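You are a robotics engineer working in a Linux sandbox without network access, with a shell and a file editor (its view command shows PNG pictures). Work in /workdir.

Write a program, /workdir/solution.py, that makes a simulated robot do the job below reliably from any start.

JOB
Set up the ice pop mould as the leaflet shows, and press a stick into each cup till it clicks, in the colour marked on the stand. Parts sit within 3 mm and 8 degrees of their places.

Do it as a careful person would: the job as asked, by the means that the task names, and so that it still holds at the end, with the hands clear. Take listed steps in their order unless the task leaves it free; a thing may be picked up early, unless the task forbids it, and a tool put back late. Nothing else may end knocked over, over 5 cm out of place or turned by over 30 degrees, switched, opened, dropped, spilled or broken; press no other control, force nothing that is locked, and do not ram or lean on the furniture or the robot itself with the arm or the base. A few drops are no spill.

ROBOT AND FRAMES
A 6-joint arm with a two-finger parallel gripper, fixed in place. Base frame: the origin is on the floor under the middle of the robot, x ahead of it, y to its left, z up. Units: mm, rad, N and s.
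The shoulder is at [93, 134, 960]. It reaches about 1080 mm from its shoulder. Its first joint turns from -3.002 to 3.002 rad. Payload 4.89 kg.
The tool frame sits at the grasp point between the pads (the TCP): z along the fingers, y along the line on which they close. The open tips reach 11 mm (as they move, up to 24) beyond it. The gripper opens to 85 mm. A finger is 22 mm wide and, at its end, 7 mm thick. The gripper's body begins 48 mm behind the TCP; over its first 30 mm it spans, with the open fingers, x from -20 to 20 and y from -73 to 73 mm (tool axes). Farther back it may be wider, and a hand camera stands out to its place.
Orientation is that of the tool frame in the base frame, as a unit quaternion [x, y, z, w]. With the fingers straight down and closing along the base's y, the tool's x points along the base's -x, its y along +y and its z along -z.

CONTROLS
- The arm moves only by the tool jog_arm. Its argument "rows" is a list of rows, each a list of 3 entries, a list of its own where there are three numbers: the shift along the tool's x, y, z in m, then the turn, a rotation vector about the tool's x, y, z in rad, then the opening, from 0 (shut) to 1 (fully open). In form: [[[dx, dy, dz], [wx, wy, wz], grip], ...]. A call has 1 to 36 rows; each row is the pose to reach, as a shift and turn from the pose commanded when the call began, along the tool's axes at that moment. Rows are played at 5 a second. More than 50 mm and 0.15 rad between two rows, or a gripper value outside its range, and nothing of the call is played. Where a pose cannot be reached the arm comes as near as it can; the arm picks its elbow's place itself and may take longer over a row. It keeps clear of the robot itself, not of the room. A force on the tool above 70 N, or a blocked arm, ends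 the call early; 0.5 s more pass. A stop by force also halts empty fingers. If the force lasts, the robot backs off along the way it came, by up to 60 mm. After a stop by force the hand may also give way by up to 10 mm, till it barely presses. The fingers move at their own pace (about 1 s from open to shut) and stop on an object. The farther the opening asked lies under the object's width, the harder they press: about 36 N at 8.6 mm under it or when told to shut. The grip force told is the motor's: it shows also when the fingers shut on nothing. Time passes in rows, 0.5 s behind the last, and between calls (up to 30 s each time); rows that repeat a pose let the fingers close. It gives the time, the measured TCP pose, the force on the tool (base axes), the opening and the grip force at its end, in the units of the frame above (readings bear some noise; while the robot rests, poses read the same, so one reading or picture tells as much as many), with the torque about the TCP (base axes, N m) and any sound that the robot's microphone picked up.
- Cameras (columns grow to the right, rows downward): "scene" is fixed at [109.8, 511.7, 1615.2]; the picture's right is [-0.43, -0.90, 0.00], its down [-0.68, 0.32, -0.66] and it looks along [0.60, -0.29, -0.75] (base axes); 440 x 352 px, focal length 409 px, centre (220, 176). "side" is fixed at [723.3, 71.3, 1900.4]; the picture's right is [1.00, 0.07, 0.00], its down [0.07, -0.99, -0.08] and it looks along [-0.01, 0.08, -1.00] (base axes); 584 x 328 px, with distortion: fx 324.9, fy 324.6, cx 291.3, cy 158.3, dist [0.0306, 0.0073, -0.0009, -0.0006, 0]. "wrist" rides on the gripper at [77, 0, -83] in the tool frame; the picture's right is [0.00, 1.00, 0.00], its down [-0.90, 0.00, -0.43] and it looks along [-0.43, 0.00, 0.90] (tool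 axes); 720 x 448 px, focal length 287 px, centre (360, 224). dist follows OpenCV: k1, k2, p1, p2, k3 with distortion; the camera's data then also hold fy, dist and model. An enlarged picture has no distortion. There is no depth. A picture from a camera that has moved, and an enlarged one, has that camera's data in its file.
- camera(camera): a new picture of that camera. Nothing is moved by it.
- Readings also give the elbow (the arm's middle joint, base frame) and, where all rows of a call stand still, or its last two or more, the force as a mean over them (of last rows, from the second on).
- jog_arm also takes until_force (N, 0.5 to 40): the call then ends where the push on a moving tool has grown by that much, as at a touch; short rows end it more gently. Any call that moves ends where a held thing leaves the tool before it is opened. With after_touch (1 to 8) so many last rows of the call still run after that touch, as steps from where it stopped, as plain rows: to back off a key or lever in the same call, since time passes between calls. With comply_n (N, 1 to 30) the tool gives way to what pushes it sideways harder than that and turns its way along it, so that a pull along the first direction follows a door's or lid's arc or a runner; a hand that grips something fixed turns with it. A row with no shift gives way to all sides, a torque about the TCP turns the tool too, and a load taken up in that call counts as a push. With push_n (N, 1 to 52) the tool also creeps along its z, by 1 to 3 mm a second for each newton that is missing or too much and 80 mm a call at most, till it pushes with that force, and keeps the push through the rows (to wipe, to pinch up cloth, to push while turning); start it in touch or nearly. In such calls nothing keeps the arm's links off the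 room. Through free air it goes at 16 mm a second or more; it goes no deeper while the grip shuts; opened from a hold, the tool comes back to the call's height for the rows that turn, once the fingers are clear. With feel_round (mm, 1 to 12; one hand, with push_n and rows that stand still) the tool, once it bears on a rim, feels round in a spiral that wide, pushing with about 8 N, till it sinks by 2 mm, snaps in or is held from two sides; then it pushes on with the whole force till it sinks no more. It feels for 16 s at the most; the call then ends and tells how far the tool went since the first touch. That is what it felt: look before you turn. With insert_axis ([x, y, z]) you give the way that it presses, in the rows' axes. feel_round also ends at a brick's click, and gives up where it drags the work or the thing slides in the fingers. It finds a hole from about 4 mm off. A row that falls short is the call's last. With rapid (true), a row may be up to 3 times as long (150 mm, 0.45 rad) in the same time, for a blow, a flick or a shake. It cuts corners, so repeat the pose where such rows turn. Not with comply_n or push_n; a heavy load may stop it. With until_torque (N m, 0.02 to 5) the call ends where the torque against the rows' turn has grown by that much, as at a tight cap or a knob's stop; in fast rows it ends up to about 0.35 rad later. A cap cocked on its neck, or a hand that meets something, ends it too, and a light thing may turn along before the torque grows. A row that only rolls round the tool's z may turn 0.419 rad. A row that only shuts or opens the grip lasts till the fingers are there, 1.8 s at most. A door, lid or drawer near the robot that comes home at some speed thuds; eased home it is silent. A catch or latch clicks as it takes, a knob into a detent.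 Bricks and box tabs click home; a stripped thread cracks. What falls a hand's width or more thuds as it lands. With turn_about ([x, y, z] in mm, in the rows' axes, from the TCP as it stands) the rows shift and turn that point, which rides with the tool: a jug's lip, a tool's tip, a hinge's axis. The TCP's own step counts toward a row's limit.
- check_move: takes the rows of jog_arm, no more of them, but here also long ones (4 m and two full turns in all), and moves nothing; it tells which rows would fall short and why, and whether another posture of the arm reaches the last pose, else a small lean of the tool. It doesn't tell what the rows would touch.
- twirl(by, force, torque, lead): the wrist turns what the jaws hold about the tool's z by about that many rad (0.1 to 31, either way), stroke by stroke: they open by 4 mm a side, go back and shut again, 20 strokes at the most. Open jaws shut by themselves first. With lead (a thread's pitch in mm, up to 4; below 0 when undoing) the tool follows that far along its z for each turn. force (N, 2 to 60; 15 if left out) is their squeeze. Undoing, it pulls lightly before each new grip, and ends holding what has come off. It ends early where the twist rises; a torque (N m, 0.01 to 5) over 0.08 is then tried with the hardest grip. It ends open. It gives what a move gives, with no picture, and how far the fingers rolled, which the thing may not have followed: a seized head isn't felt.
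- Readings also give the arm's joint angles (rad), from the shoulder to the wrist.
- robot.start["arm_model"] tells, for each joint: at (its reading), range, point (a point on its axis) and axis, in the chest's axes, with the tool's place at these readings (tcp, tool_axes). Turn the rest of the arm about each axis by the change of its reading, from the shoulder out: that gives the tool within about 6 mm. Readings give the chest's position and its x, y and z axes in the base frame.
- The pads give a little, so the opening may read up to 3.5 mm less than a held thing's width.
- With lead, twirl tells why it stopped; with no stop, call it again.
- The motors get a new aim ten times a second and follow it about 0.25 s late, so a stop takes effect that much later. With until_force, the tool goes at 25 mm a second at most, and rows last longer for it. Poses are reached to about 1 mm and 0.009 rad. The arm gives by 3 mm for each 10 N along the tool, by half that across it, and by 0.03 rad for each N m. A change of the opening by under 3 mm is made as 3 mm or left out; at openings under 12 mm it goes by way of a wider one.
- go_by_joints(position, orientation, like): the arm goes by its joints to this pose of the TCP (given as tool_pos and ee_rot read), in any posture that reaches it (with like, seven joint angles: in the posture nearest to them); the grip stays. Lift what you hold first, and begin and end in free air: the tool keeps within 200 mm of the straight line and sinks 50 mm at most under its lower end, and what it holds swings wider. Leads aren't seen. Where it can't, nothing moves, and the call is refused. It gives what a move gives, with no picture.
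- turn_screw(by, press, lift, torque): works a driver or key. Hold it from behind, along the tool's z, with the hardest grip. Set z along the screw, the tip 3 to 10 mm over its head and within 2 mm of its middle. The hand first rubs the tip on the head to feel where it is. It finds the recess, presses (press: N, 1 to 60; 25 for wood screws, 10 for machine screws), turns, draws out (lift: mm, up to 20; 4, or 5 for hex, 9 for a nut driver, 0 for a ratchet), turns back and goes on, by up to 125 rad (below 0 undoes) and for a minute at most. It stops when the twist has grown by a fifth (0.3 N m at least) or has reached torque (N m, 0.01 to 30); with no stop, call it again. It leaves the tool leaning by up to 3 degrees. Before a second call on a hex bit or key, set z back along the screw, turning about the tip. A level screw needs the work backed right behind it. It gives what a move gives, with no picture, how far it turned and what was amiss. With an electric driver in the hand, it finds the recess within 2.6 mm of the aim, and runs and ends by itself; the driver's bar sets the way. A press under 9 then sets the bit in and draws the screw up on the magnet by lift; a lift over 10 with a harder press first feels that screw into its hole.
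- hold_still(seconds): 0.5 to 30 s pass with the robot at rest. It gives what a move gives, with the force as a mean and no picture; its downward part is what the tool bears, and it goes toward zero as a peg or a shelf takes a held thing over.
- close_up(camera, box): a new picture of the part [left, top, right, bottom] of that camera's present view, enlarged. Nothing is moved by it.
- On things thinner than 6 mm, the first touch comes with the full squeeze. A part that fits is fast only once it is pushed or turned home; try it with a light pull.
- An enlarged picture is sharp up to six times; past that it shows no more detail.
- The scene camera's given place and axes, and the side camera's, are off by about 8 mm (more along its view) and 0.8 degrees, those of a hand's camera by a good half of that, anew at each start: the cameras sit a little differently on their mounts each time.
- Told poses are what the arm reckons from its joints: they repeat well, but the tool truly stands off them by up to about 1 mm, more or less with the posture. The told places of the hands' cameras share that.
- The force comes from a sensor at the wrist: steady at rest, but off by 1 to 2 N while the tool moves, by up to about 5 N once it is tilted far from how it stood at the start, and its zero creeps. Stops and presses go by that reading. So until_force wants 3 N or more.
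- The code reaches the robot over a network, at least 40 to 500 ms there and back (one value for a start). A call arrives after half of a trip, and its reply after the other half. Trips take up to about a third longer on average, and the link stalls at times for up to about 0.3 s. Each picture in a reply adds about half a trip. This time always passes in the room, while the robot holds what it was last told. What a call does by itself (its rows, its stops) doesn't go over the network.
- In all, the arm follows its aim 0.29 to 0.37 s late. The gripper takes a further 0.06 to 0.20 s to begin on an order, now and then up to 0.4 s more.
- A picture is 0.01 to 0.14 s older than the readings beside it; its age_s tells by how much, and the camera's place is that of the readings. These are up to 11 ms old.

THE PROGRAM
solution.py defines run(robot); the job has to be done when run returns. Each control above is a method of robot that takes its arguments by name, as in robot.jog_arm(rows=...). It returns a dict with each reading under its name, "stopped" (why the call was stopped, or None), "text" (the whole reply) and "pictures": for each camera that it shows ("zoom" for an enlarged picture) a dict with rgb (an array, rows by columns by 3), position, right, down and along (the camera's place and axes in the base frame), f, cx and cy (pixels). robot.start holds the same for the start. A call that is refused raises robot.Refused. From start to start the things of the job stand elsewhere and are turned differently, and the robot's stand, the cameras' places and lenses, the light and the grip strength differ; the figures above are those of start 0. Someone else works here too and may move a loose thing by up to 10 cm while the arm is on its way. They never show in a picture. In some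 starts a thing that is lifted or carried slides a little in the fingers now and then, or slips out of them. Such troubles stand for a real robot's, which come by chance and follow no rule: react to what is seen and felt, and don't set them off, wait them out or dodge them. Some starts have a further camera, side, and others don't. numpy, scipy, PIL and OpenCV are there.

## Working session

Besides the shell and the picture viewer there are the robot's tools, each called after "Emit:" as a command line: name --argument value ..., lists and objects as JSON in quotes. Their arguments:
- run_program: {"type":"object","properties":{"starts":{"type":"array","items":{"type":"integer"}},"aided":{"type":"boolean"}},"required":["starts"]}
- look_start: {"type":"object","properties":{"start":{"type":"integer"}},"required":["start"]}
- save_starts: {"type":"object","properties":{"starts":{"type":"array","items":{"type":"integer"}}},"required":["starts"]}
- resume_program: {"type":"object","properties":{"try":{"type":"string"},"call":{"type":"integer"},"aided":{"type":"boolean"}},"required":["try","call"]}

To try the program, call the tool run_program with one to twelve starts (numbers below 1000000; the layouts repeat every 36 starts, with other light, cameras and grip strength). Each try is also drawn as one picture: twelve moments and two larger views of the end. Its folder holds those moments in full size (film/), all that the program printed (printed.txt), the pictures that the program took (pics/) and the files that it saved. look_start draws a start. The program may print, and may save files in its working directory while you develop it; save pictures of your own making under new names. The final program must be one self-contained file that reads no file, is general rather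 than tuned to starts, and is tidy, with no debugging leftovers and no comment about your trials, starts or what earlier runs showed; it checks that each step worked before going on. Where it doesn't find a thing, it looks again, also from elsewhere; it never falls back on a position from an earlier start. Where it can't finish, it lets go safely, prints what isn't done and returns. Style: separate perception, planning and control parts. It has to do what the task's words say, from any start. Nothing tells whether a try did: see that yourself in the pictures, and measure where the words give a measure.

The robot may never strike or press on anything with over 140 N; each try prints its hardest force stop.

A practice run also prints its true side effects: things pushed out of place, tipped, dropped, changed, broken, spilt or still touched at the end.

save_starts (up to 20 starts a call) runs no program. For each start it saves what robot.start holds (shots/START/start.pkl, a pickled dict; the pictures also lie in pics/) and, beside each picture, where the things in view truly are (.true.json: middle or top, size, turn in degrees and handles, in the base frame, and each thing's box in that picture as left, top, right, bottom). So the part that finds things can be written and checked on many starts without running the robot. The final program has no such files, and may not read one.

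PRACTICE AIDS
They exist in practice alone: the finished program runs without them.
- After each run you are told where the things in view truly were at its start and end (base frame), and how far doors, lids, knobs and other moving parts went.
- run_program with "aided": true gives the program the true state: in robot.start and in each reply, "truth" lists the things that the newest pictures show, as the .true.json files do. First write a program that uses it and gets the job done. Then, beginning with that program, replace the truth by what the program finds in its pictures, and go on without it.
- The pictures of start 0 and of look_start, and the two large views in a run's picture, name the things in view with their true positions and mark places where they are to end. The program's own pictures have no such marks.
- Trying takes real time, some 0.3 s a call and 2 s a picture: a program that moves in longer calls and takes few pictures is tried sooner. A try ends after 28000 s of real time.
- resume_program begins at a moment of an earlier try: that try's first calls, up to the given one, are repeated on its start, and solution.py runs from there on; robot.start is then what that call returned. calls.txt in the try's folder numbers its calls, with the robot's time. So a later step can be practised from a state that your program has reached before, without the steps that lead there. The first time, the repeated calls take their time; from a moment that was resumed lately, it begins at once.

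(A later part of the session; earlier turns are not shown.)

```bash
cd /workdir; cat src/d_find.py src/e_scene.py
```

```text
# ======================================================================================
# Perception: finding the things
# ======================================================================================

SHAPES = dict(stand=STAND, rail=RAIL, cup=CUP, stick=STICK)
RAIL_STARTS = [shift(x, y, REST_TOP + RAIL_HALF[2]) for x, y in RAIL_RESTS]
STAND_START = shift(z=BOARD_TOP)
LEAST_EDGES = dict(stand=0.45, rail=0.5, cup=0.55, stick=0.45)    # share of an outline that has to be seen
VOXEL = 6.0
AREA = (-640, 640), (-230, 560)     # the part of the table that is searched, in x and y


def grid(*ranges, step):
    return np.stack(np.meshgrid(*[np.arange(low, high, step) for low, high in ranges], indexing="ij"), -1)


def board_scorer(views):
    """Scores poses of the board by its rack, and by the rails and the stand on it."""
    blue, wood, white = (Evidence(views, tint) for tint in ("blue", "wood", "white"))
    rails = np.vstack([apply(start, RAIL.probes) for start in RAIL_STARTS])
    beside = np.vstack([apply(start, RAIL.probes[:18:2] * (1.15, 1.7, 1)) for start in RAIL_STARTS])
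    stand = apply(STAND_START, STAND.probes[::2])
    return lambda poses: (blue.score(poses, rails) - 0.5 * blue.score(poses, beside)
                          + 0.5 * wood.score(poses, BOARD.probes) + 0.2 * white.score(poses, stand))


def locate_board(view):
    """The board's rough pose from one wide picture, or None. Each blue patch is tried as a rail."""
    _, _, sizes, centres = cv2.connectedComponentsWithStats((view.tints["blue"] > 0.5).astype(np.uint8))
    patches = [i for i in 1 + np.argsort(-sizes[1:, cv2.CC_STAT_AREA])[:10] if sizes[i, cv2.CC_STAT_AREA] > 25]
    turns = np.array([turn(yaw * Z) for yaw in rad(np.arange(0, 360, 5))])
    turns = np.concatenate([turns @ invert(start) @ shift(x) for start in RAIL_STARTS for x in (-50, 0, 50)])
    eye, rays = view.camera[:3, 3], view.rays(centres[patches]) @ view.camera[:3, :3].T
    seeds = [pose(eye + ray * (height - eye[2]) / ray[2]) @ turns
             for ray in rays[rays[:, 2] < -0.2] for height in np.arange(550, min(1000, eye[2] - 150), 30)]
    if not seeds:
        return None
    score = board_scorer([view])
    best = search(score, np.concatenate(seeds), (20, 20, 25, 0, 0, 0.06), rounds=8, kept=60, tried=900)
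    seeds = [pose(share * (eye - best[:3, 3]) + x * best[:3, 0]) @ best
             for share in np.linspace(-0.1, 0.2, 31) for x in range(-60, 61, 15)]
    best = search(score, np.array(seeds), (10, 10, 10, 0, 0, 0.03))
    return best if score(best[None])[0] > 0.4 else None


def table_colour(views):
    """The colour of the bare table round the board."""
    places = grid((-400, 400), (-150, 250), (0, 1), step=12.0).reshape(-1, 3)
    places = places[(places[:, 1] < BOARD_Y[0] - 25) | (places[:, 1] > BOARD_Y[1] + 35)]
    sights = [(view, *view.sight(places, view.depths(()))) for view in views]
    return np.median(np.vstack([sample(view.rgb, pixels[seen]) for view, pixels, seen in sights]), axis=0)


def calibrate(views):
    """Fits the board, the stand, the rails and the camera's mount. Returns the bodies that fit."""
    board_pose = search(board_scorer(views), np.eye(4)[None], (15, 15, 10, 0, 0, 0.04))
    board = Body("board", BOARD, board_pose, "wood")
    bodies = [board, Body("stand", STAND, board_pose @ STAND_START, "white")]
    bodies += [Body("rail", RAIL, board_pose @ start, "blue") for start in RAIL_STARTS]
    for view in views:
        seen_at = search(board_scorer([view]), board_pose[None], (6, 6, 0, 0, 0, 0), rounds=5, tried=150)
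        view.slack = invert(view.told) @ board_pose @ invert(seen_at) @ view.told
    for slack, reaches in ((8, (10, 9, 7, 5, 4, 3)), (1, (8, 6, 4, 3)), (0.3, (4, 4, 3, 3)), (0.3, (3, 2, 2, 1.5))):
        doubt = (0.05, 0.05, 0.05, 1e-4, 1e-4, 1e-4) if slack > 1 else (8, 8, 8, 1e-4, 1e-4, 0.05)
        quality = fit(views, dict.fromkeys(bodies, doubt), reaches=reaches, slack=slack)
    return [body for body in bodies if quality[body][0] > 0.4]


def label_of(stand):
    return Body("label", LABEL, stand.pose)


def read_label(views, stand, bodies):
    """The colour marked on the stand for each column of cups, or None where the bodies hide it."""
    patch = grid((-15, 16), (-64, -63), (LABEL_HEIGHT - 3, LABEL_HEIGHT + 4), step=3.0).reshape(-1, 3)
    places = apply(stand.pose, patch + np.outer(CUP_XS, X)[:, None])
    facing = [view for view in views if unit(apply(invert(stand.pose), view.camera[:3, 3]) + 64 * Y)[1] < -0.3]
    shares = []
    for tint in STICK_TINTS:
        agreement, count = Evidence(facing, tint, bodies).at(places)
        shares.append(agreement.sum(1) / np.maximum(count.sum(1), 8))
    return [STICK_TINTS[np.argmax(column)] if column.max() > 0.5 else None for column in np.array(shares).T]


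def table_front(views):
    """The line of the table's front edge, from where the table's colour is seen."""
    places = grid(*AREA, (0, 1), step=10.0)[:, :, 0]
    agreement, count = Evidence(views, "table").at(places)
    bare = ndimage.binary_opening((agreement > 1.5) & (agreement > 0.9 * count), np.ones((2, 2)))
    sides = ConvexHull(cv2.boxPoints(cv2.minAreaRect(places[bare, :2].astype(np.float32)))).equations
    return sides[np.argmin(sides[:, 1])]


def over_table(points, front):
    return points[..., :2] @ front[:2] + front[2] < -8


def seed_poses(kind, place, random, count=1500):
    """Poses in which a thing of this kind might have the given place near its middle."""
    turns = Rotation.random(count, random_state=random).as_matrix()
    level = np.arange(count) < (count if kind in ("rail", "stand") else count // 5)
    turns[level] = Rotation.from_rotvec(np.outer(random.uniform(0, 2 * np.pi, level.sum()), Z)).as_matrix()
    centre, spread = dict(stand=((0, 0, 20), (40, 30, 5)), rail=((0, 0, 0), (50, 8, 3)),
                          cup=((0, 0, 50), (4, 4, 16)), stick=((0, 0, 10), (3, 3, 9)))[kind]
    poses = np.tile(np.eye(4), (count, 1, 1))
    poses[:, :3, :3] = turns
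    poses[:, :3, 3] = place - np.einsum("nij,nj->ni", turns, random.normal(centre, spread, (count, 3)))
    return poses


def best_pose(evidence, kind, seeds):
    """The pose, near the seeds, at which the views best show the thing; it may not cut the table."""
    probes = SHAPES[kind].probes
    tilt = 0 if kind in ("rail", "stand") else 0.2

    def score(poses):
        sunk = np.maximum(-apply(poses, probes)[..., 2].min(1), 0)
        return evidence.score(poses, probes) - 0.03 * sunk

    return search(score, seeds, (4, 4, 5, tilt, tilt, 0.4 if kind == "stick" else 0.1))


def refine(views, body, others, doubt=FREE, reaches=(4, 3, 2, 1.5, 1, 1)):
    """Fits one body's edges, a stick from several turns about its axis. Returns the fit's quality."""
    rolls = rad([0, 45, 90, 135]) if body.kind == "stick" and doubt[5] >= FREE[5] else [0]
    starts = [body.pose]
    if body.kind == "cup":
        doubt = (*doubt[:5], 1e-4)
    if len(rolls) > 1 and rad(6) < tilt_of(body.pose) < rad(45):
        starts.append(pose(apply(body.pose, 15 * Z) - 15 * Z, axes_from(Z, body.pose[:3, 0])))
    trials = [body.at(start @ turn(roll * Z)) for start in starts for roll in rolls]
    results = [fit(views, {trial: doubt}, others, reaches)[trial] for trial in trials]
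    best = max(range(len(trials)), key=lambda i: results[i][0])
    body.pose = trials[best].pose
    return results[best]


def shown_share(evidence, body):
    """How much of what can be seen of the body has its colour, and how much can be seen."""
    agreement, count = evidence.at(apply(body.pose, body.shape.probes))
    return agreement.sum() / max(count.sum(), 1), count.mean()


def confirm(views, body, others, doubt=FREE):
    """Fits a body to the views; tells whether they show it there. If not, it stays as it was."""
    trial = body.at(body.pose)
    edges, count = refine(views, trial, others, doubt)
    share, _ = shown_share(Evidence(views, body.tint, others), trial)
    if edges > LEAST_EDGES[body.kind] and count >= 12 and share > 1.1 - edges:
        body.pose = trial.pose
        return True
    return False


def is_missing(views, body, others):
    """Whether the views look well at the body's place and do not show its colour there."""
    share, sightings = shown_share(Evidence(views, body.tint, others), body)
    return sightings > 0.5 and share < 0.35


def find_parts(views, kind, tint, wanted, known, front):
    """Finds up to so many further things of one kind and colour, the plainest first."""
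    places = grid(AREA[0], (AREA[1][0], 380), (2, 150), step=VOXEL)
    open_places = over_table(places, front)
    random, found = np.random.default_rng(1), []
    for _ in range(wanted + 8):
        if len(found) >= wanted:
            break
        alike = [body for body in known + found if body.tint == tint or body.kind == "label" and kind == "stick"]
        evidence = Evidence(views, tint, known + found, alike)
        agreement, count = evidence.at(places[open_places])
        filled = np.zeros(open_places.shape, np.float32)
        filled[open_places] = ramp(agreement / np.maximum(count, 2), 0.55, 0.95) * ramp(count, -1, 4)
        open_places &= filled > 0
        blobs = ndimage.gaussian_filter(filled, 1.0)
        if kind == "cup":
            blobs = ndimage.gaussian_filter(filled, 1.5) - 1.3 * ndimage.gaussian_filter(filled, 5.0)
        if blobs.max() < 0.15:
            break
        peak = places[np.unravel_index(np.argmax(blobs), blobs.shape)]
        body = Body(kind, SHAPES[kind], best_pose(evidence, kind, seed_poses(kind, peak, random)), tint)
        edges, _ = refine(views, body, known + found)
        share, sightings = shown_share(evidence, body)
        if edges > LEAST_EDGES[kind] and share > 0.75 and sightings > 0.7:
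            found.append(body)
        else:
            open_places &= np.linalg.norm(places - peak, axis=-1) > 35
    return found


class Heap:
    """Things of unknown shape, kept as the distance to them from each point of a grid."""
    STEP = 10.0

    def __init__(self, places, filled):
        self.origin, self.points = places[0, 0, 0], places[filled]
        self.distances = ndimage.distance_transform_edt(~filled) * self.STEP - self.STEP / 2
        self.low, self.high = self.points.min(0) - self.STEP / 2, self.points.max(0) + self.STEP / 2
        self.points = np.array([self.low, self.high])

    def gap(self, points):
        cells = ((points - self.origin) / self.STEP).T
        return ndimage.map_coordinates(self.distances, cells, order=1, mode="nearest")


def find_clutter(views, known, front):
    """Whatever else stands on the table, up to the height at which some view sees past it."""
    places = grid(*AREA, (5, 340), step=Heap.STEP)
    evidence = Evidence(views, "table", known, blank=known)
    agreement, count = evidence.at(places)
    covered = over_table(places[:, :, 0], front) & (count[:, :, 0] > 0) & (agreement[:, :, 0] < 0.3)
    patches, count = ndimage.label(ndimage.binary_opening(covered, np.ones((3, 3))))
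    levels = places.shape[2]
    heights = np.logical_and.accumulate(agreement < 0.5, axis=2).sum(2) * (patches > 0)
    for patch in (patches == number + 1 for number in range(count)):
        measured = heights[patch][heights[patch] < levels]
        low = len(measured) > 0.6 * patch.sum()
        heights[patch] = np.minimum(heights[patch], np.percentile(measured, 80)) if low else levels
    filled = np.arange(levels) < heights[..., None]
    return [Body("clutter", Shape(plain=[Heap(places, filled)]), np.eye(4))] if filled.any() else []


# ======================================================================================
# Perception: the scene as a whole
# ======================================================================================

PARTS = [("rail", "blue", 2)] + [("stick", tint, 2) for tint in STICK_TINTS] + [("cup", "white", 6)]
NEAR_LEVEL = np.array([4, 4, 1.5, 0.002, 0.002, 0.04])


def levelled(T, height):
    return pose((*T[:2, 3], height), turn(yaw_of(T) * Z)[:3, :3])


class Scene:
    """What is known to be on the table, and how far the mould is built."""

    def __init__(self, seats, board, stand, rails, front):
        self.seats, self.board, self.stand, self.front = seats, board, stand, front
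        self.loose, self.clutter = list(rails), []
        self.marks = [None] * len(CUP_XS)

    @property
    def seated(self):
        return [seat.part for seat in self.seats if seat.part]

    @property
    def complete(self):
        return len(self.loose + self.seated) >= len(self.seats) and all(self.marks)

    def things(self, *without):
        bodies = [self.board, self.stand, label_of(self.stand)] + self.seated + self.loose
        return [body for body in bodies if body not in without]

    def obstacles(self, *without):
        return self.things(*without) + self.clutter

    def put_in(self, part, seat):
        self.loose.remove(part)
        seat.part, part.pose = part, self.stand.pose @ seat.place

    def refit_board(self, views):
        self.board.pose = levelled(self.board.pose, 0)
        fit(views, {self.board: FLAT}, self.things(self.board))

    def refit_mould(self, views):
        """Fits the stand together with all that is seated in it; tells whether it was seen there."""
        before, members = self.stand.pose, [self.stand] + self.seated
        self._put_stand(levelled(before, BOARD_TOP))
        quality = fit(views, {self.stand: NEAR_LEVEL}, self.things(*members), riders=self.seated).values()
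        seen = sum(share * count for share, count in quality) > 0.45 * max(sum(count for _, count in quality), 30)
        if not seen:
            self._put_stand(before)
        return seen

    def _put_stand(self, new_pose):
        self.stand.pose = new_pose
        for seat in self.seats:
            if seat.part:
                seat.part.pose = new_pose @ seat.place

    def _find_stand(self, views):
        for stand in find_parts(views, "stand", "white", 1, [self.board], self.front):
            self._put_stand(stand.pose @ turn(np.pi * Z * (stand.pose[0, 0] < 0)))

    def update(self, views):
        """Brings all that is known up to date from a set of overviews."""
        self.refit_board(views)
        if not self.refit_mould(views):
            self._find_stand(views)
            self.refit_mould(views)
        for seat in reversed(self.seats):
            bearing = any(other.part and seat in other.supports for other in self.seats)
            if seat.part and not bearing and is_missing(views, seat.part, self.things(seat.part)):
                seat.part = None
        self.loose = [part for part in self.loose if confirm(views, part, self.things(part))]
        for kind, tint, number in PARTS:
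            wanted = number - sum(part.tint == tint for part in self.seated + self.loose)
            self.loose += find_parts(views, kind, tint, wanted, self.things(), self.front)
        seen = read_label(views, self.stand, self.seated + self.loose)
        self.marks = [old or new for old, new in zip(self.marks, seen)]
        self.clutter = find_clutter(views, self.things(), self.front)
```

```bash
cd /workdir; cat src/f_space.py src/g_plan.py
```

```text
# ======================================================================================
# Planning: where the arm can go
# ======================================================================================

class Kinematics:
    """The six-joint arm, solved in closed form for the elbow-up posture."""

    def __init__(self, start):
        model = start["arm_model"]
        points = np.array(model["point"]) + start["chest position"]
        axes = np.array(model["axis"])
        tcp = np.array(model["tcp"]) + start["chest position"]
        self.origin = points[0]
        self.upper = np.linalg.norm(np.cross(points[3] - points[1], axes[1]))
        self.fore = np.linalg.norm(np.cross(points[4] - points[3], axes[1]))
        self.side = (points[5] - points[0]) @ axes[1]
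        self.wrist = abs((points[6] - points[5]) @ axes[5])
        self.hand = (tcp - points[5]) @ axes[6]
        self.limits = np.delete(np.array(model["range"]), 2, axis=0)

    def _directions(self, first):
        zero = np.zeros_like(first)
        return (np.stack([np.cos(first), np.sin(first), zero], -1),
                np.stack([-np.sin(first), np.cos(first), zero], -1))

    def forward(self, joints):
        """Tool poses in the base frame, and the places of the arm's joints."""
        q = np.atleast_2d(joints)
        out, across = self._directions(q[:, 0])
        sin, cos = (lambda a: np.sin(a)[:, None]), (lambda a: np.cos(a)[:, None])
        fore_angle = q[:, 1] + q[:, 2]
        pitch = fore_angle - q[:, 3]
        elbow = self.origin + self.upper * (sin(q[:, 1]) * out + cos(q[:, 1]) * Z)
        wrist = elbow + self.fore * (sin(fore_angle) * out + cos(fore_angle) * Z)
        link = cos(pitch) * out - sin(pitch) * Z
        z = (-cos(pitch) * Z - sin(pitch) * out) * sin(q[:, 4]) + across * cos(q[:, 4])
        x = -link * cos(q[:, 5]) - np.cross(z, link) * sin(q[:, 5])
        knuckle = wrist + self.side * across
        centre = knuckle + self.wrist * link
        poses = np.tile(np.eye(4), (len(q), 1, 1))
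        poses[:, :3] = np.stack([x, np.cross(z, x), z, centre + self.hand * z], -1)
        return poses, (elbow, wrist, knuckle, centre)

    def inverse(self, poses):
        """Joint angles for tool poses in the base frame; NaN where out of reach."""
        poses = np.reshape(poses, (-1, 4, 4))
        x, z = poses[:, :3, 0], poses[:, :3, 2]
        centre = poses[:, :3, 3] - self.hand * z - self.origin
        dot = lambda a, b: np.sum(a * b, -1)
        with np.errstate(invalid="ignore", divide="ignore"):
            first = (np.arctan2(centre[:, 1], centre[:, 0])
                     - np.arcsin(self.side / np.hypot(centre[:, 0], centre[:, 1])))
            out, across = self._directions(first)
            fifth = np.arccos(np.clip(dot(z, across), -1, 1))
            pitch = np.arctan2(-dot(z, out), -z[:, 2])
            link = np.cos(pitch)[:, None] * out - np.sin(pitch)[:, None] * Z
            sixth = np.arctan2(-dot(x, np.cross(z, link)), -dot(x, link))
            wrist = centre - self.wrist * link
            ahead, up = dot(wrist, out), wrist[:, 2]
            elbow = np.arccos((ahead ** 2 + up ** 2 - self.upper ** 2 - self.fore ** 2)
                              / (2 * self.upper * self.fore))
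            second = np.arctan2(ahead, up) - np.arctan2(self.fore * np.sin(elbow),
                                                        self.upper + self.fore * np.cos(elbow))
        return np.stack([first, second, elbow, second + elbow - pitch, fifth, sixth], -1)


JOINT_MARGINS = np.array([0.1, 0.1, 0.12, 0.08, 0.1, 0.07])
WRIST_MARGIN = 0.3      # keeps the fifth joint off its singular position
FAR = 40.0              # gaps are not measured beyond this


class Space:
    """What the arm can reach and what it would touch. Poses are in the board's frame."""

    def __init__(self, start):
        self.kinematics = Kinematics(start)
        self.frame = np.eye(4)

    @property
    def shoulder(self):
        return apply(invert(self.frame), self.kinematics.origin)

    def joints(self, tools):
        return self.kinematics.inverse(self.frame @ np.asarray(tools))

    def tools(self, joints):
        return invert(self.frame) @ self.kinematics.forward(joints)[0]

    def allowed(self, joints, share=1.0):
        low, high = self.kinematics.limits.T
        inside = (joints > low + share * JOINT_MARGINS) & (joints < high - share * JOINT_MARGINS)
        return inside.all(-1) & (np.sin(joints[..., 4]) > share * WRIST_MARGIN)

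    def _balls(self, joints, opening, load):
        """Centres and radii of balls round hand, load and arm, and the hand's gap to the forearm."""
        tools, places = self.kinematics.forward(joints)
        elbow, wrist, knuckle, centre = places
        pads, rest = hand_balls(float(opening))
        hand = np.vstack([pads, rest + (0, 0, 0, 2.0)] + ([] if load is None else [load]))
        centres, radii = [apply(tools, hand[:, :3])], [hand[:, 3]]
        across, z = unit(knuckle - wrist), tools[:, :3, 2]
        for a, b, count, radius in ((elbow, elbow + 140 * across, 3, 68), (elbow, wrist, 11, 48),
                                    (wrist - 5 * across, knuckle, 5, 48), (knuckle, centre, 4, 48),
                                    (centre - 12 * z, centre + 90 * z, 4, 46)):
            centres.append(np.linspace(a, b, count, axis=1))
            radii.append(np.full(count, radius))
        big = hand[:, 3] > 9
        apart = np.linalg.norm(centres[0][:, big, None] - centres[2][:, None], axis=-1).min(-1)
        own_gap = (apart - hand[big, 3]).min(-1) - 60
        return apply(invert(self.frame), np.concatenate(centres, 1)), np.concatenate(radii), own_gap

    def gaps(self, joints, opening, bodies, load=None):
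        """For each posture, the least gap to the table, to the arm itself and to each body."""
        openings = np.broadcast_to(np.round(opening), len(joints))
        result = np.empty((len(joints), 2 + len(bodies)))
        for value in np.unique(openings):
            centres, radii, own_gap = self._balls(joints[openings == value], value, load)
            result[openings == value] = np.column_stack([(centres[..., 2] - radii).min(1), own_gap,
                                                         ball_gaps(centres, radii, bodies)])
        return result.clip(max=FAR)

    def along(self, first, last, straight):
        """Closely spaced postures between two others, with the TCP on a line or left to swing."""
        ends = self.tools([first, last])
        count = int(max(distance(*ends) / 8, np.abs(last - first).max() / 0.04)) + 2
        joints = np.linspace(first, last, count)
        if straight:
            tools = self.tools(joints)
            tools[:, :3, 3] = line(ends[0, :3, 3], ends[1, :3, 3], count)
            joints = self.joints(tools)
            if not self.allowed(joints[1:-1], 0.5).all() or np.abs(np.diff(joints, axis=0)).max() > 0.2:
                return None
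        return joints

    def raised(self, tool, height):
        """The posture with the tool at least this high, drawn toward the robot if need be."""
        if tool[2, 3] >= height:
            return self.joints(tool)[0]
        inward = unit((self.shoulder - tool[:3, 3]) * (1, 1, 0))
        tools = [pose((height - tool[2, 3]) * Z + pull * inward) @ tool for pull in range(0, 240, 15)]
        joints = self.joints(tools)
        joints = joints[self.allowed(joints) & (abs(joints[:, 5] - self.joints(tool)[0, 5]) < 1)]
        return joints[0] if len(joints) else None

    def route(self, start, goal, opening, bodies, load=None, room=20.0):
        """The lowest clear path from one tool pose to another, or None. An empty hand travels high."""
        ends = self.joints([start, goal])
        if not np.isfinite(ends).all():
            return None
        at_ends = (self.gaps(ends, opening, bodies, load) - 1.5).clip(max=3)
        heights = (0, 110, 140, 170, 210, 260, 330, 420)[2 * (load is None and distance(start, goal) > 100):]
        for straight, height in sorted(itertools.product((True, False), heights),
                                       key=lambda option: option[1] + 120 * (not option[0])):
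            stops = [ends[0], self.raised(start, height), self.raised(goal, height), ends[1]]
            if any(stop is None for stop in stops):
                continue
            legs = [self.along(a, b, straight) for a, b in zip(stops, stops[1:])]
            if any(leg is None for leg in legs):
                continue
            joints = np.vstack(legs)
            tools = self.tools(joints)
            aside = np.linalg.norm(tools[:, None, :2, 3] - np.array([start, goal])[:, :2, 3], axis=-1)
            needed = (at_ends + 0.25 * aside[..., None]).min(1).clip(max=room)
            if (self.gaps(joints, opening, bodies, load) >= needed).all():
                return tools
        return None


def ball_gaps(centres, radii, bodies):
    """The least gap between each set of balls and each body, up to FAR."""
    result = np.full((len(centres), len(bodies)), FAR)
    top = max((apply(body.pose, body.shape.corners)[:, 2].max() for body in bodies), default=0)
    sets, balls = np.nonzero(centres[..., 2] - radii < top + FAR)
    points, sizes = centres[sets, balls], radii[balls]

    def box_gap(places, low, high):
        return np.linalg.norm(np.maximum(np.maximum(low - places, places - high), 0), axis=1)

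    for column, body in enumerate(bodies):
        corners = apply(body.pose, body.shape.corners)
        near = np.flatnonzero(box_gap(points, corners.min(0), corners.max(0)) - sizes < FAR)
        local = apply(invert(body.pose), points[near])
        for solid in body.shape.solids:
            gap = box_gap(local, solid.low, solid.high) - sizes[near]
            close = gap < FAR / 2
            gap[close] = np.maximum(solid.gap(local[close]) - sizes[near][close],
                                    np.where(gap[close] > -sizes[near][close], gap[close], -np.inf))
            np.minimum.at(result[:, column], sets[near], gap)
    return result


def aimed(eye, target, roll):
    """The tool pose whose camera, at the eye, sees the target a little above the fingers."""
    camera = pose(eye, axes_from(np.subtract(target, eye), np.cross(-Z, heading(roll))))
    return camera @ turn(-0.2 * X) @ invert(CAMERA_IN_TOOL)


def overview_pose(space, eye, target, roll):
    """A reachable tool pose as near as can be to a wanted view."""
    inward = unit((space.shoulder - eye) * (1, 1, 0))
    tools = np.array([aimed(eye + pull * inward, target, roll + rad(extra))
                      for pull in range(0, 400, 20) for extra in (0, 15, -15, 30, -30)])
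    tools = tools[space.allowed(space.joints(tools), 1.5)]
    return tools[0] if len(tools) else None


# ======================================================================================
# Planning: how to take a part and where to put it
# ======================================================================================

BACK_OFF = 50.0         # the hand comes in, and leaves, along its own axis over this length
PAD_HALF = 11.0
RELEASE_PLAY = 9.0      # the fingers open by this much to let go
RESTING_TILT = dict(cup=rad(85), stick=rad(107))
PARKING = [(x, y, BOARD_TOP) for y in (10, -25, 45) for x in (-240, -195, -285)] + [
    (-400, 20, 0), (-400, -70, 0), (-260, -115, 0), (-170, -115, 0), (-200, 200, 0), (-90, 200, 0)]


@dataclass
class Grasp:
    tool: np.ndarray
    width: float        # of the part between the pads
    opening: float      # of the fingers on the way in
    cost: float


@dataclass
class Placing:
    part: np.ndarray    # the part's pose when it is let go
    tool: np.ndarray
    cost: float


def slant_of(grip):
    """The angle between the fingers and a held part's downward axis; grip is its pose in the tool."""
    return np.arccos(np.clip(-grip[2, 2], -1, 1))


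def twist_of(grip):
    """How far the pads are off lying flat on the faces of a stick's handle."""
    return np.arccos(min(abs(grip[1, 1]), 1))


def jaw_axes(roll, slant, bank=0.0):
    """Tool axes in a part's frame: closing along heading(roll), and slanted off straight down."""
    approach = np.sin(slant) * np.cross(Z, heading(roll)) - np.cos(slant) * Z
    return np.column_stack([np.cross(heading(roll), approach), heading(roll), approach]) @ turn(bank * X)[:3, :3]


def holds_on(part):
    """Ways to hold a part: a point and tool axes in its frame, its width, the depth and the cost."""
    level = np.arctan2(part.pose[2, 0], -part.pose[2, 1]) if tilt_of(part.pose) > rad(45) else 0.0
    rolls = level + rad(np.arange(0, 360, 15))
    if part.kind == "rail":
        for x, slant, bank in itertools.product((0, -25, 25, -55, 55, -80, 80), range(-50, 51, 10), (0, -4, 4, -8, 8)):
            for depth in (8.0, 3.5):
                yield (x, 0, 0), jaw_axes(np.pi / 2, rad(slant), rad(bank)), 44.0, depth, (x / 45) ** 2 + (bank / 6) ** 2
    elif part.kind == "cup":
        for roll, slant in itertools.product(rolls, rad(np.arange(0, 150, 10))):
            if slant < rad(75):
                yield (0, 0, 77), jaw_axes(roll, slant), 2 * COLLAR_RADIUS, 5.0, 0.0
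            if slant > rad(45):
                yield (0, 0, 45), jaw_axes(roll, slant), 29.0, 9.0, 0.5
    else:
        for roll, slant in itertools.product(rolls, rad(np.arange(0, 160, 7.5))):
            across = np.abs(heading(roll)[:2])
            twist = np.arctan2(*across)
            for z in (20, 28) if slant < rad(100) else (27,):
                room = z - DISC_TOP - 1.5 - PAD_HALF * np.sin(slant)
                depth = min(room / max(np.cos(slant), 0.01), 14.0)
                cost = 0.8 * np.sin(2 * twist) ** 2 + 0.4 * np.sin(twist) + 0.03 * (z - 20)
                yield (0, 0, z), jaw_axes(roll, slant), 2 * (HANDLE_HALF - 1) @ across + 2, depth, cost
            for z in (-25, -42) if slant > rad(75) else ():
                yield (0, 0, z), jaw_axes(roll, slant), 2 * STEM_HALF @ across, 7.0, 1.5 - z / 50


def grasps_on(part):
    """Grasps from above, each as deep as the surface under the part allows."""
    grasps = []
    for point, axes, width, most, cost in holds_on(part):
        point, axes = apply(part.pose, point), part.pose[:3, :3] @ axes
        if axes[2, 2] > -0.45 or abs(axes[2, 1]) > 0.8:
            continue
        for play, extra in ((14.0, 0.0), (7.0, 0.8)):
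            corner = PAD_HALF * abs(axes[2, 0]) + ((width + play) / 2 + 7.5) * abs(axes[2, 1])
            depths = {min(most, (point[2] - floor - 1.8 - corner) / -axes[2, 2]) for floor in (0, BOARD_TOP)}
            for depth in (depth for depth in depths if depth >= 1):
                tool = pose(point + (depth - finger_tip(width)) * axes[:, 2], axes)
                grasps += [Grasp(either, width, 2 * round((width + play) / 2), cost + extra + 2 * np.exp(-depth / 3))
                           for either in (tool, tool * (-1, -1, 1, 1))]
    return grasps


def with_ways_out(tools, lift):
    """For each tool pose: itself, backed off along its axis, and lifted straight up."""
    return np.stack([tools, tools @ shift(z=-BACK_OFF), shift(z=lift) @ tools], axis=1)


def posture_costs(space, stages):
    """The joint angles for sets of tool poses, and what each set costs; inf where out of reach."""
    joints = space.joints(stages.reshape(-1, 4, 4)).reshape(stages.shape[:2] + (6,))
    lean = np.arccos(np.clip(-stages[:, 0, 2, 2], -1, 1))
    costs = (lean / rad(50)) ** 2 + 4 * np.exp(-joints[..., 2].min(1) / 0.25)
    usable = space.allowed(joints).all(1) & (np.ptp(joints[..., 5], axis=1) < 1) & (lean < rad(80))
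    return joints, np.where(usable, costs, np.inf)


def clearance_costs(space, joints, opening, width, bodies):
    """What it costs to pass this near to other things, open on the way in and shut on the way up."""
    there, backed, lifted = np.moveaxis(joints, 1, 0)
    least = np.full(len(joints), FAR)
    for postures, openings in ((there, opening), (there, width), ((2 * there + backed) / 3, opening),
                               (backed, opening), ((there + lifted) / 2, width)):
        left = np.flatnonzero(least > 0.8)
        gaps = space.gaps(postures[left], np.broadcast_to(openings, len(joints))[left], bodies)
        gaps[:, 0] = np.where(gaps[:, 0] > 0.8, FAR, 0)
        least[left] = np.minimum(least[left], gaps.min(1))
    return np.where(least > 0.8, 2.5 * np.exp(-(least - 1) / 3.5), np.inf)


def lift_for(part):
    """How far a part has to go straight up to come free."""
    return 70.0 if part.kind == "stick" and tilt_of(part.pose) < rad(45) else 40.0


def usable_grasps(space, part, others, suits):
    """The grasps that suit the purpose and that the arm can make, the best first."""
    grasps = [grasp for grasp in grasps_on(part) if np.isfinite(suits(invert(grasp.tool) @ part.pose))]
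    if not grasps:
        return []
    joints, costs = posture_costs(space, with_ways_out(np.array([grasp.tool for grasp in grasps]), lift_for(part)))
    left = np.flatnonzero(np.isfinite(costs))
    openings, widths = (np.array([(grasp.opening, 2 * round(grasp.width / 2)) for grasp in grasps])[left]).T
    costs[left] += clearance_costs(space, joints[left], openings, widths, others)
    costs[left] += np.where(space.gaps(joints[left, 0], widths + 4, [part])[:, 2] > 0.3, 0, np.inf)
    for grasp, cost in zip(grasps, costs):
        grasp.cost += cost + suits(invert(grasp.tool) @ part.pose)
    return sorted((grasp for grasp in grasps if np.isfinite(grasp.cost)), key=lambda grasp: grasp.cost)


def turned_about(places, count):
    return np.array([place @ turn(yaw * Z) for place in places for yaw in np.arange(count) * 2 * np.pi / count])


@dataclass(eq=False)
class Seat:
    """A part's place in the mould, and the seats that have to be filled before it."""
    name: str
    kind: str
    place: np.ndarray   # in the stand's frame
    column: int = None
    supports: tuple = ()
    part: Body = None
    attempts: int = 0
    setbacks: int = 0

    def fits(self, part, stand):
        """Whether a part sits in this place as closely as the job asks."""
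        off = invert(stand.pose @ self.place) @ part.pose
        turned = 0.0 if self.kind == "cup" else abs(wrap(yaw_of(off), np.pi))
        return np.linalg.norm(off[:3, 3]) < 3 and max(tilt_of(off), turned) < rad(7)


class ToSeat:
    """The goal of putting a part in its place; loosely, a stick is only stood in its cup, turned any way."""

    def __init__(self, seat, stand, loosely=False):
        self.seat, self.anchor, self.loosely = seat, stand, loosely
        self.lift = dict(rail=26.0, cup=82.0, stick=72.0)[seat.kind]

    def suits(self, grip):
        """What a grip costs for this goal; inf where it will not do."""
        if self.seat.kind == "rail":
            return 0.0
        return 2 * (slant_of(grip) / rad(65)) ** 2 if slant_of(grip) < rad(77) else np.inf

    def places(self, part, grip, others):
        """Poses at which to let go of the part, and their costs."""
        place = self.anchor.pose @ self.seat.place
        if part.kind == "cup":
            drops = np.array([0.0, 3.0, 6.0, 9.0])
            return turned_about([place @ shift(z=drop) for drop in drops], 24), np.repeat(drops / 4, 24)
        count = 24 if self.loosely else 2
        return turned_about([place], count), np.zeros(count)


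class ToParking:
    """The goal of putting a part down on free ground, so that it is easy to take again."""
    lift = 40.0

    def __init__(self, board, shoulder):
        self.anchor, self.shoulder = board, shoulder

    def suits(self, grip):
        return 0.0

    def places(self, part, grip, others):
        upright = part.kind == "rail" or part.kind == "cup" and slant_of(grip) < rad(65)
        rest = np.eye(4)
        if not upright:
            rests = np.array([turn(RESTING_TILT[part.kind] * Y) @ turn(roll * Z) for roll in rad(np.arange(0, 360, 5))])
            rest = rests[np.argmin((rests @ invert(grip))[:, 2, 2])]
        rest = shift(z=-apply(rest, part.shape.corners)[:, 2].min()) @ rest
        poses = turned_about([self.anchor.pose @ shift(*spot) for spot in PARKING], 12) @ rest
        balls = LOAD_BALLS[part.kind]
        room = ball_gaps(apply(poses, balls[:, :3]), balls[:, 3], [body for body in others if body is not self.anchor])
        costs = np.where(room.min(1) > 20, (FAR - room.min(1)) / 8, np.inf) + np.repeat(np.arange(len(PARKING)) / 6, 12)
        if not upright:
            to_robot = unit((self.shoulder - poses[:, :3, 3])[:, :2])
            off = np.arccos(np.clip(np.sum(to_robot * unit(poses[:, :2, 2]), 1), -1, 1))
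            costs += ((off - rad(35)) / rad(40)) ** 2
        return poses, costs


def plan_placing(space, part, grip, width, goal, others, hand):
    """The best way to let go of a held part at its goal, or None. Short ways from the hand are preferred."""
    poses, costs = goal.places(part, grip, others)
    if not len(poses):
        return None
    tools = poses @ invert(grip)
    joints, posture = posture_costs(space, with_ways_out(tools, goal.lift))
    way = np.abs(joints[:, 2] - space.joints(hand)).max(1)
    costs = costs + posture + np.nan_to_num(0.1 * way + 0.4 * np.minimum(way / 0.15, 1))
    order = np.argsort(costs)[:np.isfinite(costs).sum()]
    best = None
    for batch in np.split(order, range(24, len(order), 24)):
        if not len(batch) or best and best.cost <= costs[batch[0]]:
            break
        totals = costs[batch] + clearance_costs(space, joints[batch], width + RELEASE_PLAY, width, others)
        if totals.min() < (best.cost if best else np.inf):
            best = Placing(poses[batch[np.argmin(totals)]], tools[batch[np.argmin(totals)]], totals.min())
    return best


@dataclass
class Move:
    part: Body
    goal: object
    grasp: Grasp
    placing: Placing

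    @property
    def cost(self):
        return self.grasp.cost + self.placing.cost


def plan_move(space, part, goal, others):
    """The best grasp with which a part can be brought to a goal, or None."""
    moves, tried = [], []
    for grasp in usable_grasps(space, part, others, goal.suits):
        grip = invert(grasp.tool) @ part.pose
        if any(np.abs(grip - other)[:3, :3].max() < 0.05 and distance(grip, other) < 3 for other in tried):
            continue
        tried.append(grip)
        placing = plan_placing(space, part, grip, grasp.width, goal, others, grasp.tool)
        if placing:
            moves.append(Move(part, goal, grasp, placing))
        if len(moves) >= 6 or len(tried) >= 60:
            break
    return min(moves, key=lambda move: move.cost, default=None)


def goals_for(part, seat, board, stand, shoulder):
    """The goals that bring a part nearer to its seat, each with the likely cost of what is then left."""
    goals = [(ToSeat(seat, stand), 0.0)]
    if part.kind == "stick":
        goals.append((ToSeat(seat, stand, loosely=True), 4.0))
    return goals + [(ToParking(board, shoulder), 12.0 + 10 * part.tries)]


def plan_step(space, part, goals, others):
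    """The move that serves best for any of the goals, and the likely cost of all that is left."""
    best, least = None, np.inf
    for goal, rest in goals:
        move = plan_move(space, part, goal, others) if rest + 1.5 < least else None
        if move and move.cost + rest < least:
            best, least = move, move.cost + rest
    return best, least


def leaflet_steps():
    """The seats of the mould, step by step as the leaflet lists them."""
    rows, columns = (("back", ROW_Y), ("front", -ROW_Y)), list(enumerate(zip(("left", "middle", "right"), CUP_XS)))
    rail_top = WALL_TOP + 2 * RAIL_HALF[2]
    rails = [Seat(f"{row} rail", "rail", shift(0, y, rail_top - RAIL_HALF[2])) for row, y in rows]
    cups = [[Seat(f"{row} {side} cup", "cup", shift(x, y, rail_top - COLLAR_FOOT), column, (rail,))
             for column, (side, x) in columns] for (row, y), rail in zip(rows, rails)]
    sticks = [[Seat(cup.name.replace("cup", "stick"), "stick", cup.place @ shift(z=CUP_HEIGHT), cup.column, (cup,))
               for cup in row] for row in cups]
    return [rails] + cups + sticks
```

```bash
cd /workdir; cat src/h_arm.py src/i_survey.py src/j_hand.py src/k_job.py
```

```text
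# ======================================================================================
# Control: the arm
# ======================================================================================

class Setback(Exception):
    """A step did not work out; the job looks again and plans anew."""


MAX_ROWS = 36


def paced(tools, step, angle=0.13):
    """Poses along a path, one for each row, starting and ending softly."""
    steps = np.array([step_between(a, b) for a, b in zip(tools, tools[1:])])
    effort = np.maximum(np.linalg.norm(steps[:, :3], axis=1) / step, np.linalg.norm(steps[:, 3:], axis=1) / angle)
    progress = np.r_[0, np.cumsum(effort + 1e-9)]
    count = int(np.ceil(progress[-1]))
    speeds = np.r_[1 / 3, 2 / 3, np.ones(count - 2), 2 / 3, 1 / 3] if count > 2 else np.ones(count)
    places = np.interp(np.cumsum(speeds) / speeds.sum() * progress[-1], progress, np.arange(len(tools)))
    index = np.minimum(places.astype(int), len(steps) - 1)
    return [tools[i] @ nudge(steps[i] * (place - i)) for i, place in zip(index, places)]


class Arm:
    """Moves the arm, works the gripper and takes pictures. Poses are in the board's frame."""

    def __init__(self, robot, space):
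        self.robot, self.space, self.lens = robot, space, Lens()
        self.reply = robot.start
        self.asked_opening = FULL_OPENING
        self.aim = self._reading()      # the commanded pose, in the base frame
        self.error = np.eye(4)          # how the tool stood off its aim at the latest picture

    def _reading(self):
        return pose(self.reply["tool_pos"], Rotation.from_quat(self.reply["ee_rot"]).as_matrix())

    @property
    def pose(self):
        """Where the tool is meant to be."""
        return invert(self.space.frame) @ self.aim @ self.error

    @property
    def opening(self):
        return self.reply["opening"]

    @property
    def holding(self):
        return self.opening > self.asked_opening + 1.2

    @property
    def clicked(self):
        return "click" in self.reply["text"].lower()

    def play(self, tools, rest=0, **options):
        """Sends one row for each pose, then rests; tells whether all rows were played."""
        aims = [self.space.frame @ tool @ invert(self.error) for tool in list(tools) + [tools[-1]] * rest]
        grip = float(np.clip(self.asked_opening / FULL_OPENING, 0, 1))
        for first in range(0, len(aims), MAX_ROWS):
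            batch = aims[first:first + MAX_ROWS]
            steps = [step_between(self.aim, aim) for aim in batch]
            rows = [[(step[:3] / 1000).tolist(), step[3:].tolist(), grip] for step in steps]
            self.reply = self.robot.jog_arm(rows=rows, **options)
            if self.reply["stopped"] and "until_force" in options:
                way, gone = step_between(self.aim, batch[-1]), step_between(self.aim, self._reading())
                self.aim = self.aim @ nudge(way * (gone[:3] @ way[:3]) / max(way[:3] @ way[:3], 1.0))
                return False
            if self.reply["stopped"] or distance(self._reading(), batch[-1]) > 15:
                self.aim, self.error = self._reading(), np.eye(4)
                return False
            self.aim = batch[-1]
        return True

    def follow(self, path, step=40.0):
        self.error = np.eye(4)
        return self.play(paced([self.pose] + list(path[1:]), step), rest=2)

    def move(self, tool, step=15.0, rest=0, **options):
        """A straight move."""
        return self.play(paced([self.pose, tool], step), rest, **options)

    def set_opening(self, opening):
        self.asked_opening = opening
        self.play([self.pose], rest=2)

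    def look(self):
        picture = self.robot.camera(camera="wrist")["pictures"]["wrist"]
        view = View(picture, self.space.frame, self.lens, self.opening)
        self.error = invert(self.aim) @ self.space.frame @ view.tool
        return view
# ======================================================================================
# Control: looking round
# ======================================================================================

# Each overview: where the camera stands, what it looks at, and which way is up in the picture.
OVERVIEWS = [((-330, -140, 400), (-300, 20, 0), 90), ((0, -250, 330), (0, 0, 30), 90),
             ((290, -160, 400), (280, 10, 0), 90), ((250, 60, 400), (300, 40, 0), 0),
             ((60, 190, 400), (140, 50, 0), -40), ((-250, 170, 400), (-230, 30, 0), 200),
             ((-40, 0, 420), (-40, 40, 0), 140)]
FIRST_LOOKS = [((-40, -120, 540), (0, 30, 0), 90), ((-200, -160, 560), (-60, 30, 0), 90)]
# Until the table has been seen, the arm keeps out of these boxes: the work, and all behind it.
UNSEEN = [Body("unseen", Shape(plain=[box((-500, 500), (-180, 300), (0, 150)),
                                      box((-500, 500), (300, 700), (0, 330))]), np.eye(4))]


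class Surveyor:
    """Finds the board, sets the frame on it, and takes overviews of the table."""

    def __init__(self, arm):
        self.arm, self.space = arm, arm.space
        self.rounds = 0

    def _views_from(self, viewpoints, obstacles, offset=(0, 0, 0)):
        views = []
        for eye, target, roll in viewpoints:
            tool = overview_pose(self.space, np.add(eye, offset), target, rad(roll))
            path = None if tool is None else self.space.route(self.arm.pose, tool, self.arm.opening, obstacles)
            if path is not None and self.arm.follow(path):
                views.append(self.arm.look())
        return views

    def _reframe(self, board_pose, views, bodies=()):
        self.space.frame = self.space.frame @ board_pose
        for view in views:
            view.told = invert(board_pose) @ view.told
        for body in bodies:
            body.pose = invert(board_pose) @ body.pose

    def _glances(self):
        """The pictures given at the start; then new ones, with the hand raised and swung to both sides."""
        yield [View(picture, np.eye(4), Lens()) for picture in self.arm.robot.start["pictures"].values()]
        raised = self.space.joints(shift(z=150) @ self.arm.pose)[0]
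        for swing in (0.0, 0.5, -0.5, 1.0, -1.0):
            path = self.space.route(self.arm.pose, self.space.tools(raised + swing * np.eye(6)[0])[0], FULL_OPENING, [])
            if path is not None and self.arm.follow(path):
                yield [self.arm.look()]

    def _find_board(self):
        """Sets the frame roughly on the board."""
        for views in self._glances():
            found = [board for board in map(locate_board, views) if board is not None]
            if found:
                break
        else:
            raise Setback("the board is not to be seen")
        self._reframe(found[np.argmax(board_scorer(views)(np.array(found)))], views)
        lower = max(self.arm.pose[2, 3] + 130 - FIRST_LOOKS[0][0][2], 0)
        looks = self._views_from(FIRST_LOOKS, [], (0, 0, lower))
        seeds = [shift(*place) for place in grid((-150, 151), (-150, 151), (-120, 151), step=20.0).reshape(-1, 3)]
        board = search(board_scorer(looks), np.array(seeds), (12, 12, 12, 0, 0, 0.05))
        self._reframe(board, [])

    def first_survey(self, seats):
        self._find_board()
        views = self._views_from(OVERVIEWS, UNSEEN)
        if len(views) < 3:
            raise Setback("the table cannot be looked over")
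        self.arm.lens.gain = TABLE_COLOUR / table_colour(views)
        bodies = calibrate(views)
        if not bodies or bodies[0].kind != "board":
            raise Setback("the board does not look as it should")
        self._reframe(levelled(bodies[0].pose, bodies[0].pose[2, 3]), views, bodies)
        stands = [body for body in bodies if body.kind == "stand"] + [Body("stand", STAND, STAND_START, "white")]
        scene = Scene(seats, bodies[0], stands[0], [body for body in bodies if body.kind == "rail"], table_front(views))
        scene.update(views)
        return scene

    def survey(self, scene):
        """Looks the table over anew, from slightly other places each time."""
        self.rounds += 1
        scene.update(self._views_from(OVERVIEWS, scene.obstacles() + UNSEEN, 35 * heading(2.4 * self.rounds)))


# ======================================================================================
# Control: taking and placing
# ======================================================================================

CLEAR_HEIGHT = 190.0
TOUCH = 5.0                                         # N; the push that counts as a touch
PRESS_FORCES = (20.0, 30.0, 40.0)                   # N
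SQUEEZE = dict(rail=7.0, cup=4.0, stick=10.0)       # the opening asked lies this far under the width
PLAY = dict(rail=3.0, cup=4.0, stick=9.0)           # a part may come to rest this far above its place
RETRY_OFFSETS = [(0, 0), (0, 0), (1.5, 0), (-1.5, 0), (0, 1.5), (0, -1.5)]
NEAR = np.array([2.5, 2.5, 2.5, 0.06, 0.06, 0.15])


class Hand:
    """Picks parts up and puts them down, checking each step by sight and touch."""

    def __init__(self, arm, scene):
        self.arm, self.space, self.scene = arm, arm.space, scene
        self.held = self.grip = None    # the part in the fingers, and its pose in the tool frame
        self.taken_at = None

    def go(self, tool):
        """Travels to a pose by a clear way."""
        load = None
        if self.held:
            load = LOAD_BALLS[self.held.kind].copy()
            load[:, :3] = apply(self.grip, load[:, :3])
        path = self.space.route(self.arm.pose, tool, self.arm.opening, self.scene.obstacles(self.held), load)
        if path is None:
            raise Setback("there is no clear way")
        if not self.arm.follow(path):
            raise Setback("the move was cut short")

    def rise(self):
        """Brings the empty hand up, clear of all the work."""
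        joints = self.space.raised(self.arm.pose, CLEAR_HEIGHT)
        if joints is not None and self.arm.pose[2, 3] < CLEAR_HEIGHT - 5:
            tool = self.space.tools(joints)[0]
            try:
                self.go(tool)
            except Setback:
                self.arm.move(tool, until_force=2 * TOUCH)

    def pick(self, part, grasp, wary):
        """Takes a part and lifts it free. If wary, it first makes sure of the things round it, too."""
        self.arm.set_opening(grasp.opening)
        self.go(grasp.tool @ shift(z=-BACK_OFF))
        tool = self._aim_at(part, grasp.tool, wary)
        self.arm.move(tool @ shift(z=-BACK_OFF + 5))
        if not self.arm.move(tool, until_force=TOUCH):
            if distance(self.arm.pose, tool) > 4:
                self.arm.move(tool @ shift(z=-BACK_OFF))
                raise Setback(f"the fingers met something on the way to a {part.kind}")
            self.arm.move(shift(z=0.8) @ self.arm.pose)
        self.arm.set_opening(max(grasp.width - SQUEEZE[part.kind], 0))
        self.held, self.grip, self.taken_at = part, invert(self.arm.pose) @ part.pose, self.arm.pose
        if not self.arm.holding:
            self._let_go(grasp.opening)
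            raise Setback(f"the fingers shut beside a {part.kind}")
        if not self.arm.move(shift(z=lift_for(part)) @ self.taken_at, rest=2, until_force=2 * TOUCH):
            if self.arm.holding:
                self.arm.move(self.taken_at, until_force=TOUCH)
                self._let_go()
            raise Setback(f"a {part.kind} did not come up")
        self._measure_grip(self.arm.look())

    def _aim_at(self, part, tool, wary):
        """Looks at the part from close by, and lets the planned grasp follow it."""
        scene, before, views = self.scene, part.pose, [self.arm.look()]
        if not confirm(views, part, scene.things(part), NEAR):
            raise Setback(f"a {part.kind} is not where it was seen")
        if wary and any(is_missing(views, other, scene.things(other)) for other in scene.loose
                        if other is not part and distance(other.pose, tool) < 250):
            raise Setback("something near has been moved")
        change = part.pose @ invert(before)
        place = apply(change, tool[:3, 3]) * (1, 1, 0) + tool[2, 3] * Z
        return pose(place, turn(step_between(np.eye(4), change)[5] * Z)[:3, :3] @ tool[:3, :3])

    def _measure_grip(self, view):
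        """Finds how the part sits in the fingers, also after it has slid."""
        part, others = self.held, self.scene.things(self.held)
        part.pose = view.tool @ self.grip
        if not confirm([view], part, others, FREE):
            slides = scatter(np.tile(np.eye(4), (600, 1, 1)), (6, 1, 6, 0.03, 0.3, 0.03), np.random.default_rng(0))
            part.pose = best_pose(Evidence([view], part.tint, others), part.kind, view.tool @ slides @ self.grip)
            if not confirm([view], part, others, FREE):
                raise Setback(f"the {part.kind} is not seen in the fingers")
        self.grip = invert(view.tool) @ part.pose

    def _hover(self, goal):
        """Brings the held part over its goal, and corrects by sight till it hangs right."""
        for attempt in range(5):
            placing = plan_placing(self.space, self.held, self.grip, self.arm.opening, goal,
                                   self.scene.obstacles(self.held), self.arm.pose)
            if placing is None:
                raise Setback(f"the {self.held.kind} cannot be put down as it is held")
            above = shift(z=goal.lift) @ placing.tool
            off = np.abs(step_between(self.arm.pose, above))
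            if attempt and off[:3].max() < 4 and off[3:].max() < 0.05:
                return placing
            self.go(above)
            view = self.arm.look()
            self._measure_grip(view)
            if isinstance(goal, ToSeat) and not self.scene.refit_mould([view]):
                raise Setback("the stand is not where it was seen")
        raise Setback(f"the {self.held.kind} keeps shifting in the fingers")

    def _lower(self, goal):
        """Lowers the held part till it rests at its goal; after a miss it looks and tries again."""
        play = PLAY[self.held.kind] if isinstance(goal, ToSeat) else 20.0
        for offset in RETRY_OFFSETS:
            tool = shift(*offset) @ self._hover(goal).tool
            above = shift(z=goal.lift) @ tool
            self.arm.move(above, rest=1)
            self.arm.move(shift(z=-1.5) @ tool, step=5.0, until_force=TOUCH)
            if not self.arm.holding:
                raise Setback(f"the {self.held.kind} slipped out")
            if self.arm.pose[2, 3] - tool[2, 3] < play:
                return tool
            self.arm.move(above, rest=2)
        raise Setback(f"the {self.held.kind} does not go into its place")

    def _press(self, tool):
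        """Pushes a stick down, harder each time, till it clicks; tells whether it did."""
        for force in PRESS_FORCES:
            if self.arm.clicked:
                break
            self.arm.move(shift(z=-2 - 0.35 * force) @ tool, step=2.0, until_force=force)
        return self.arm.clicked

    def _let_go(self, opening=None):
        self.held.pose = self.arm.pose @ self.grip
        self.held = None
        self.arm.set_opening(opening or self.arm.opening + RELEASE_PLAY)
        self.arm.move(self.arm.pose @ shift(z=-BACK_OFF), rest=2, until_force=2 * TOUCH)

    def place(self, goal):
        """Puts the held part down at its goal, and makes sure that it lies there."""
        part, scene = self.held, self.scene
        tool = self._lower(goal)
        seating = isinstance(goal, ToSeat) and not goal.loosely
        home = seating and (part.kind != "stick" or self._press(tool))
        self._let_go()
        if home:
            part.pose = scene.stand.pose @ goal.seat.place
        if not confirm([self.arm.look()], part, scene.things(part), NEAR):
            raise Setback(f"the {part.kind} is not seen where it was put")
        if home and goal.seat.fits(part, scene.stand):
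            scene.put_in(part, goal.seat)
        self.rise()

    def put_away(self):
        """Puts down whatever is still held, on free ground or where it came from, and rises."""
        if self.held and self.arm.holding:
            with contextlib.suppress(Setback):
                self.place(ToParking(self.scene.board, self.space.shoulder))
        if self.held and self.arm.holding:
            with contextlib.suppress(Setback):
                self.go(shift(z=80) @ self.taken_at)
            self.arm.move(shift(z=self.taken_at[2, 3] - self.arm.pose[2, 3]) @ self.arm.pose, until_force=TOUCH)
            self._let_go()
        self.held = None
        self.rise()


# ======================================================================================
# Control: the job
# ======================================================================================

MOST_ATTEMPTS = 10      # moves and setbacks for one seat


class Job:
    """Works through the leaflet's steps. After any setback it looks again and plans anew."""

    def __init__(self, robot):
        self.robot, self.space = robot, Space(robot.start)
        self.arm = Arm(robot, self.space)
        self.surveyor = Surveyor(self.arm)
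        self.steps = leaflet_steps()
        self.seats = [seat for step in self.steps for seat in step]
        self.scene = self.hand = None
        self.moves_since_survey = 0

    def begin(self):
        self.scene = self.surveyor.first_survey(self.seats)
        self.hand = Hand(self.arm, self.scene)

    def survey(self):
        self.surveyor.survey(self.scene)
        self.moves_since_survey = 0

    def next_seat(self):
        """The seat to work on: one of the earliest step that is not done."""
        for step in self.steps:
            seats = [seat for seat in step if not seat.part and seat.attempts < MOST_ATTEMPTS
                     and all(support.part for support in seat.supports)]
            if seats:
                return min(seats, key=lambda seat: seat.setbacks // 3)
        return None

    def choose(self, seat):
        scene = self.scene
        parts = [part for part in scene.loose if part.kind == seat.kind
                 and (part.kind != "stick" or part.tint == scene.marks[seat.column])]
        parts = sorted(parts, key=lambda part: (tilt_of(part.pose) > 1, np.linalg.norm(part.pose[:2, 3])))[:2]
        plans = [plan_step(self.space, part, goals_for(part, seat, scene.board, scene.stand, self.space.shoulder),
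                           scene.obstacles(part)) for part in parts]
        return min(plans, key=lambda plan: plan[1], default=(None, 0))[0]

    def advance(self, seat):
        """Makes one move toward filling the seat."""
        seat.attempts += 1
        move = self.choose(seat)
        if move is None:
            raise Setback("no way is found to bring a part there")
        move.part.tries += 1
        self.moves_since_survey += 1
        self.hand.pick(move.part, move.grasp, wary=seat.setbacks < 2)
        self.hand.place(move.goal)

    def work(self):
        kind = "rail"
        while (seat := self.next_seat()) or self.moves_since_survey:
            if seat is None or (seat.kind == "stick" != kind and self.moves_since_survey):
                self.survey()
                continue
            kind = seat.kind
            try:
                self.advance(seat)
            except (Setback, self.robot.Refused) as setback:
                print(f"{seat.name}: {setback}")
                seat.setbacks += 1
                self.hand.put_away()
                self.survey()

    def run(self):
        try:
            if not self.scene:
                self.begin()
            self.work()
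        except (Setback, self.robot.Refused) as setback:
            print(f"The job is given up: {setback}")
        left = [seat.name for seat in self.seats if not seat.part]
        print(f"Not done: {', '.join(left)}." if left else "The mould is set up.")


def run(robot):
    Job(robot).run()
```

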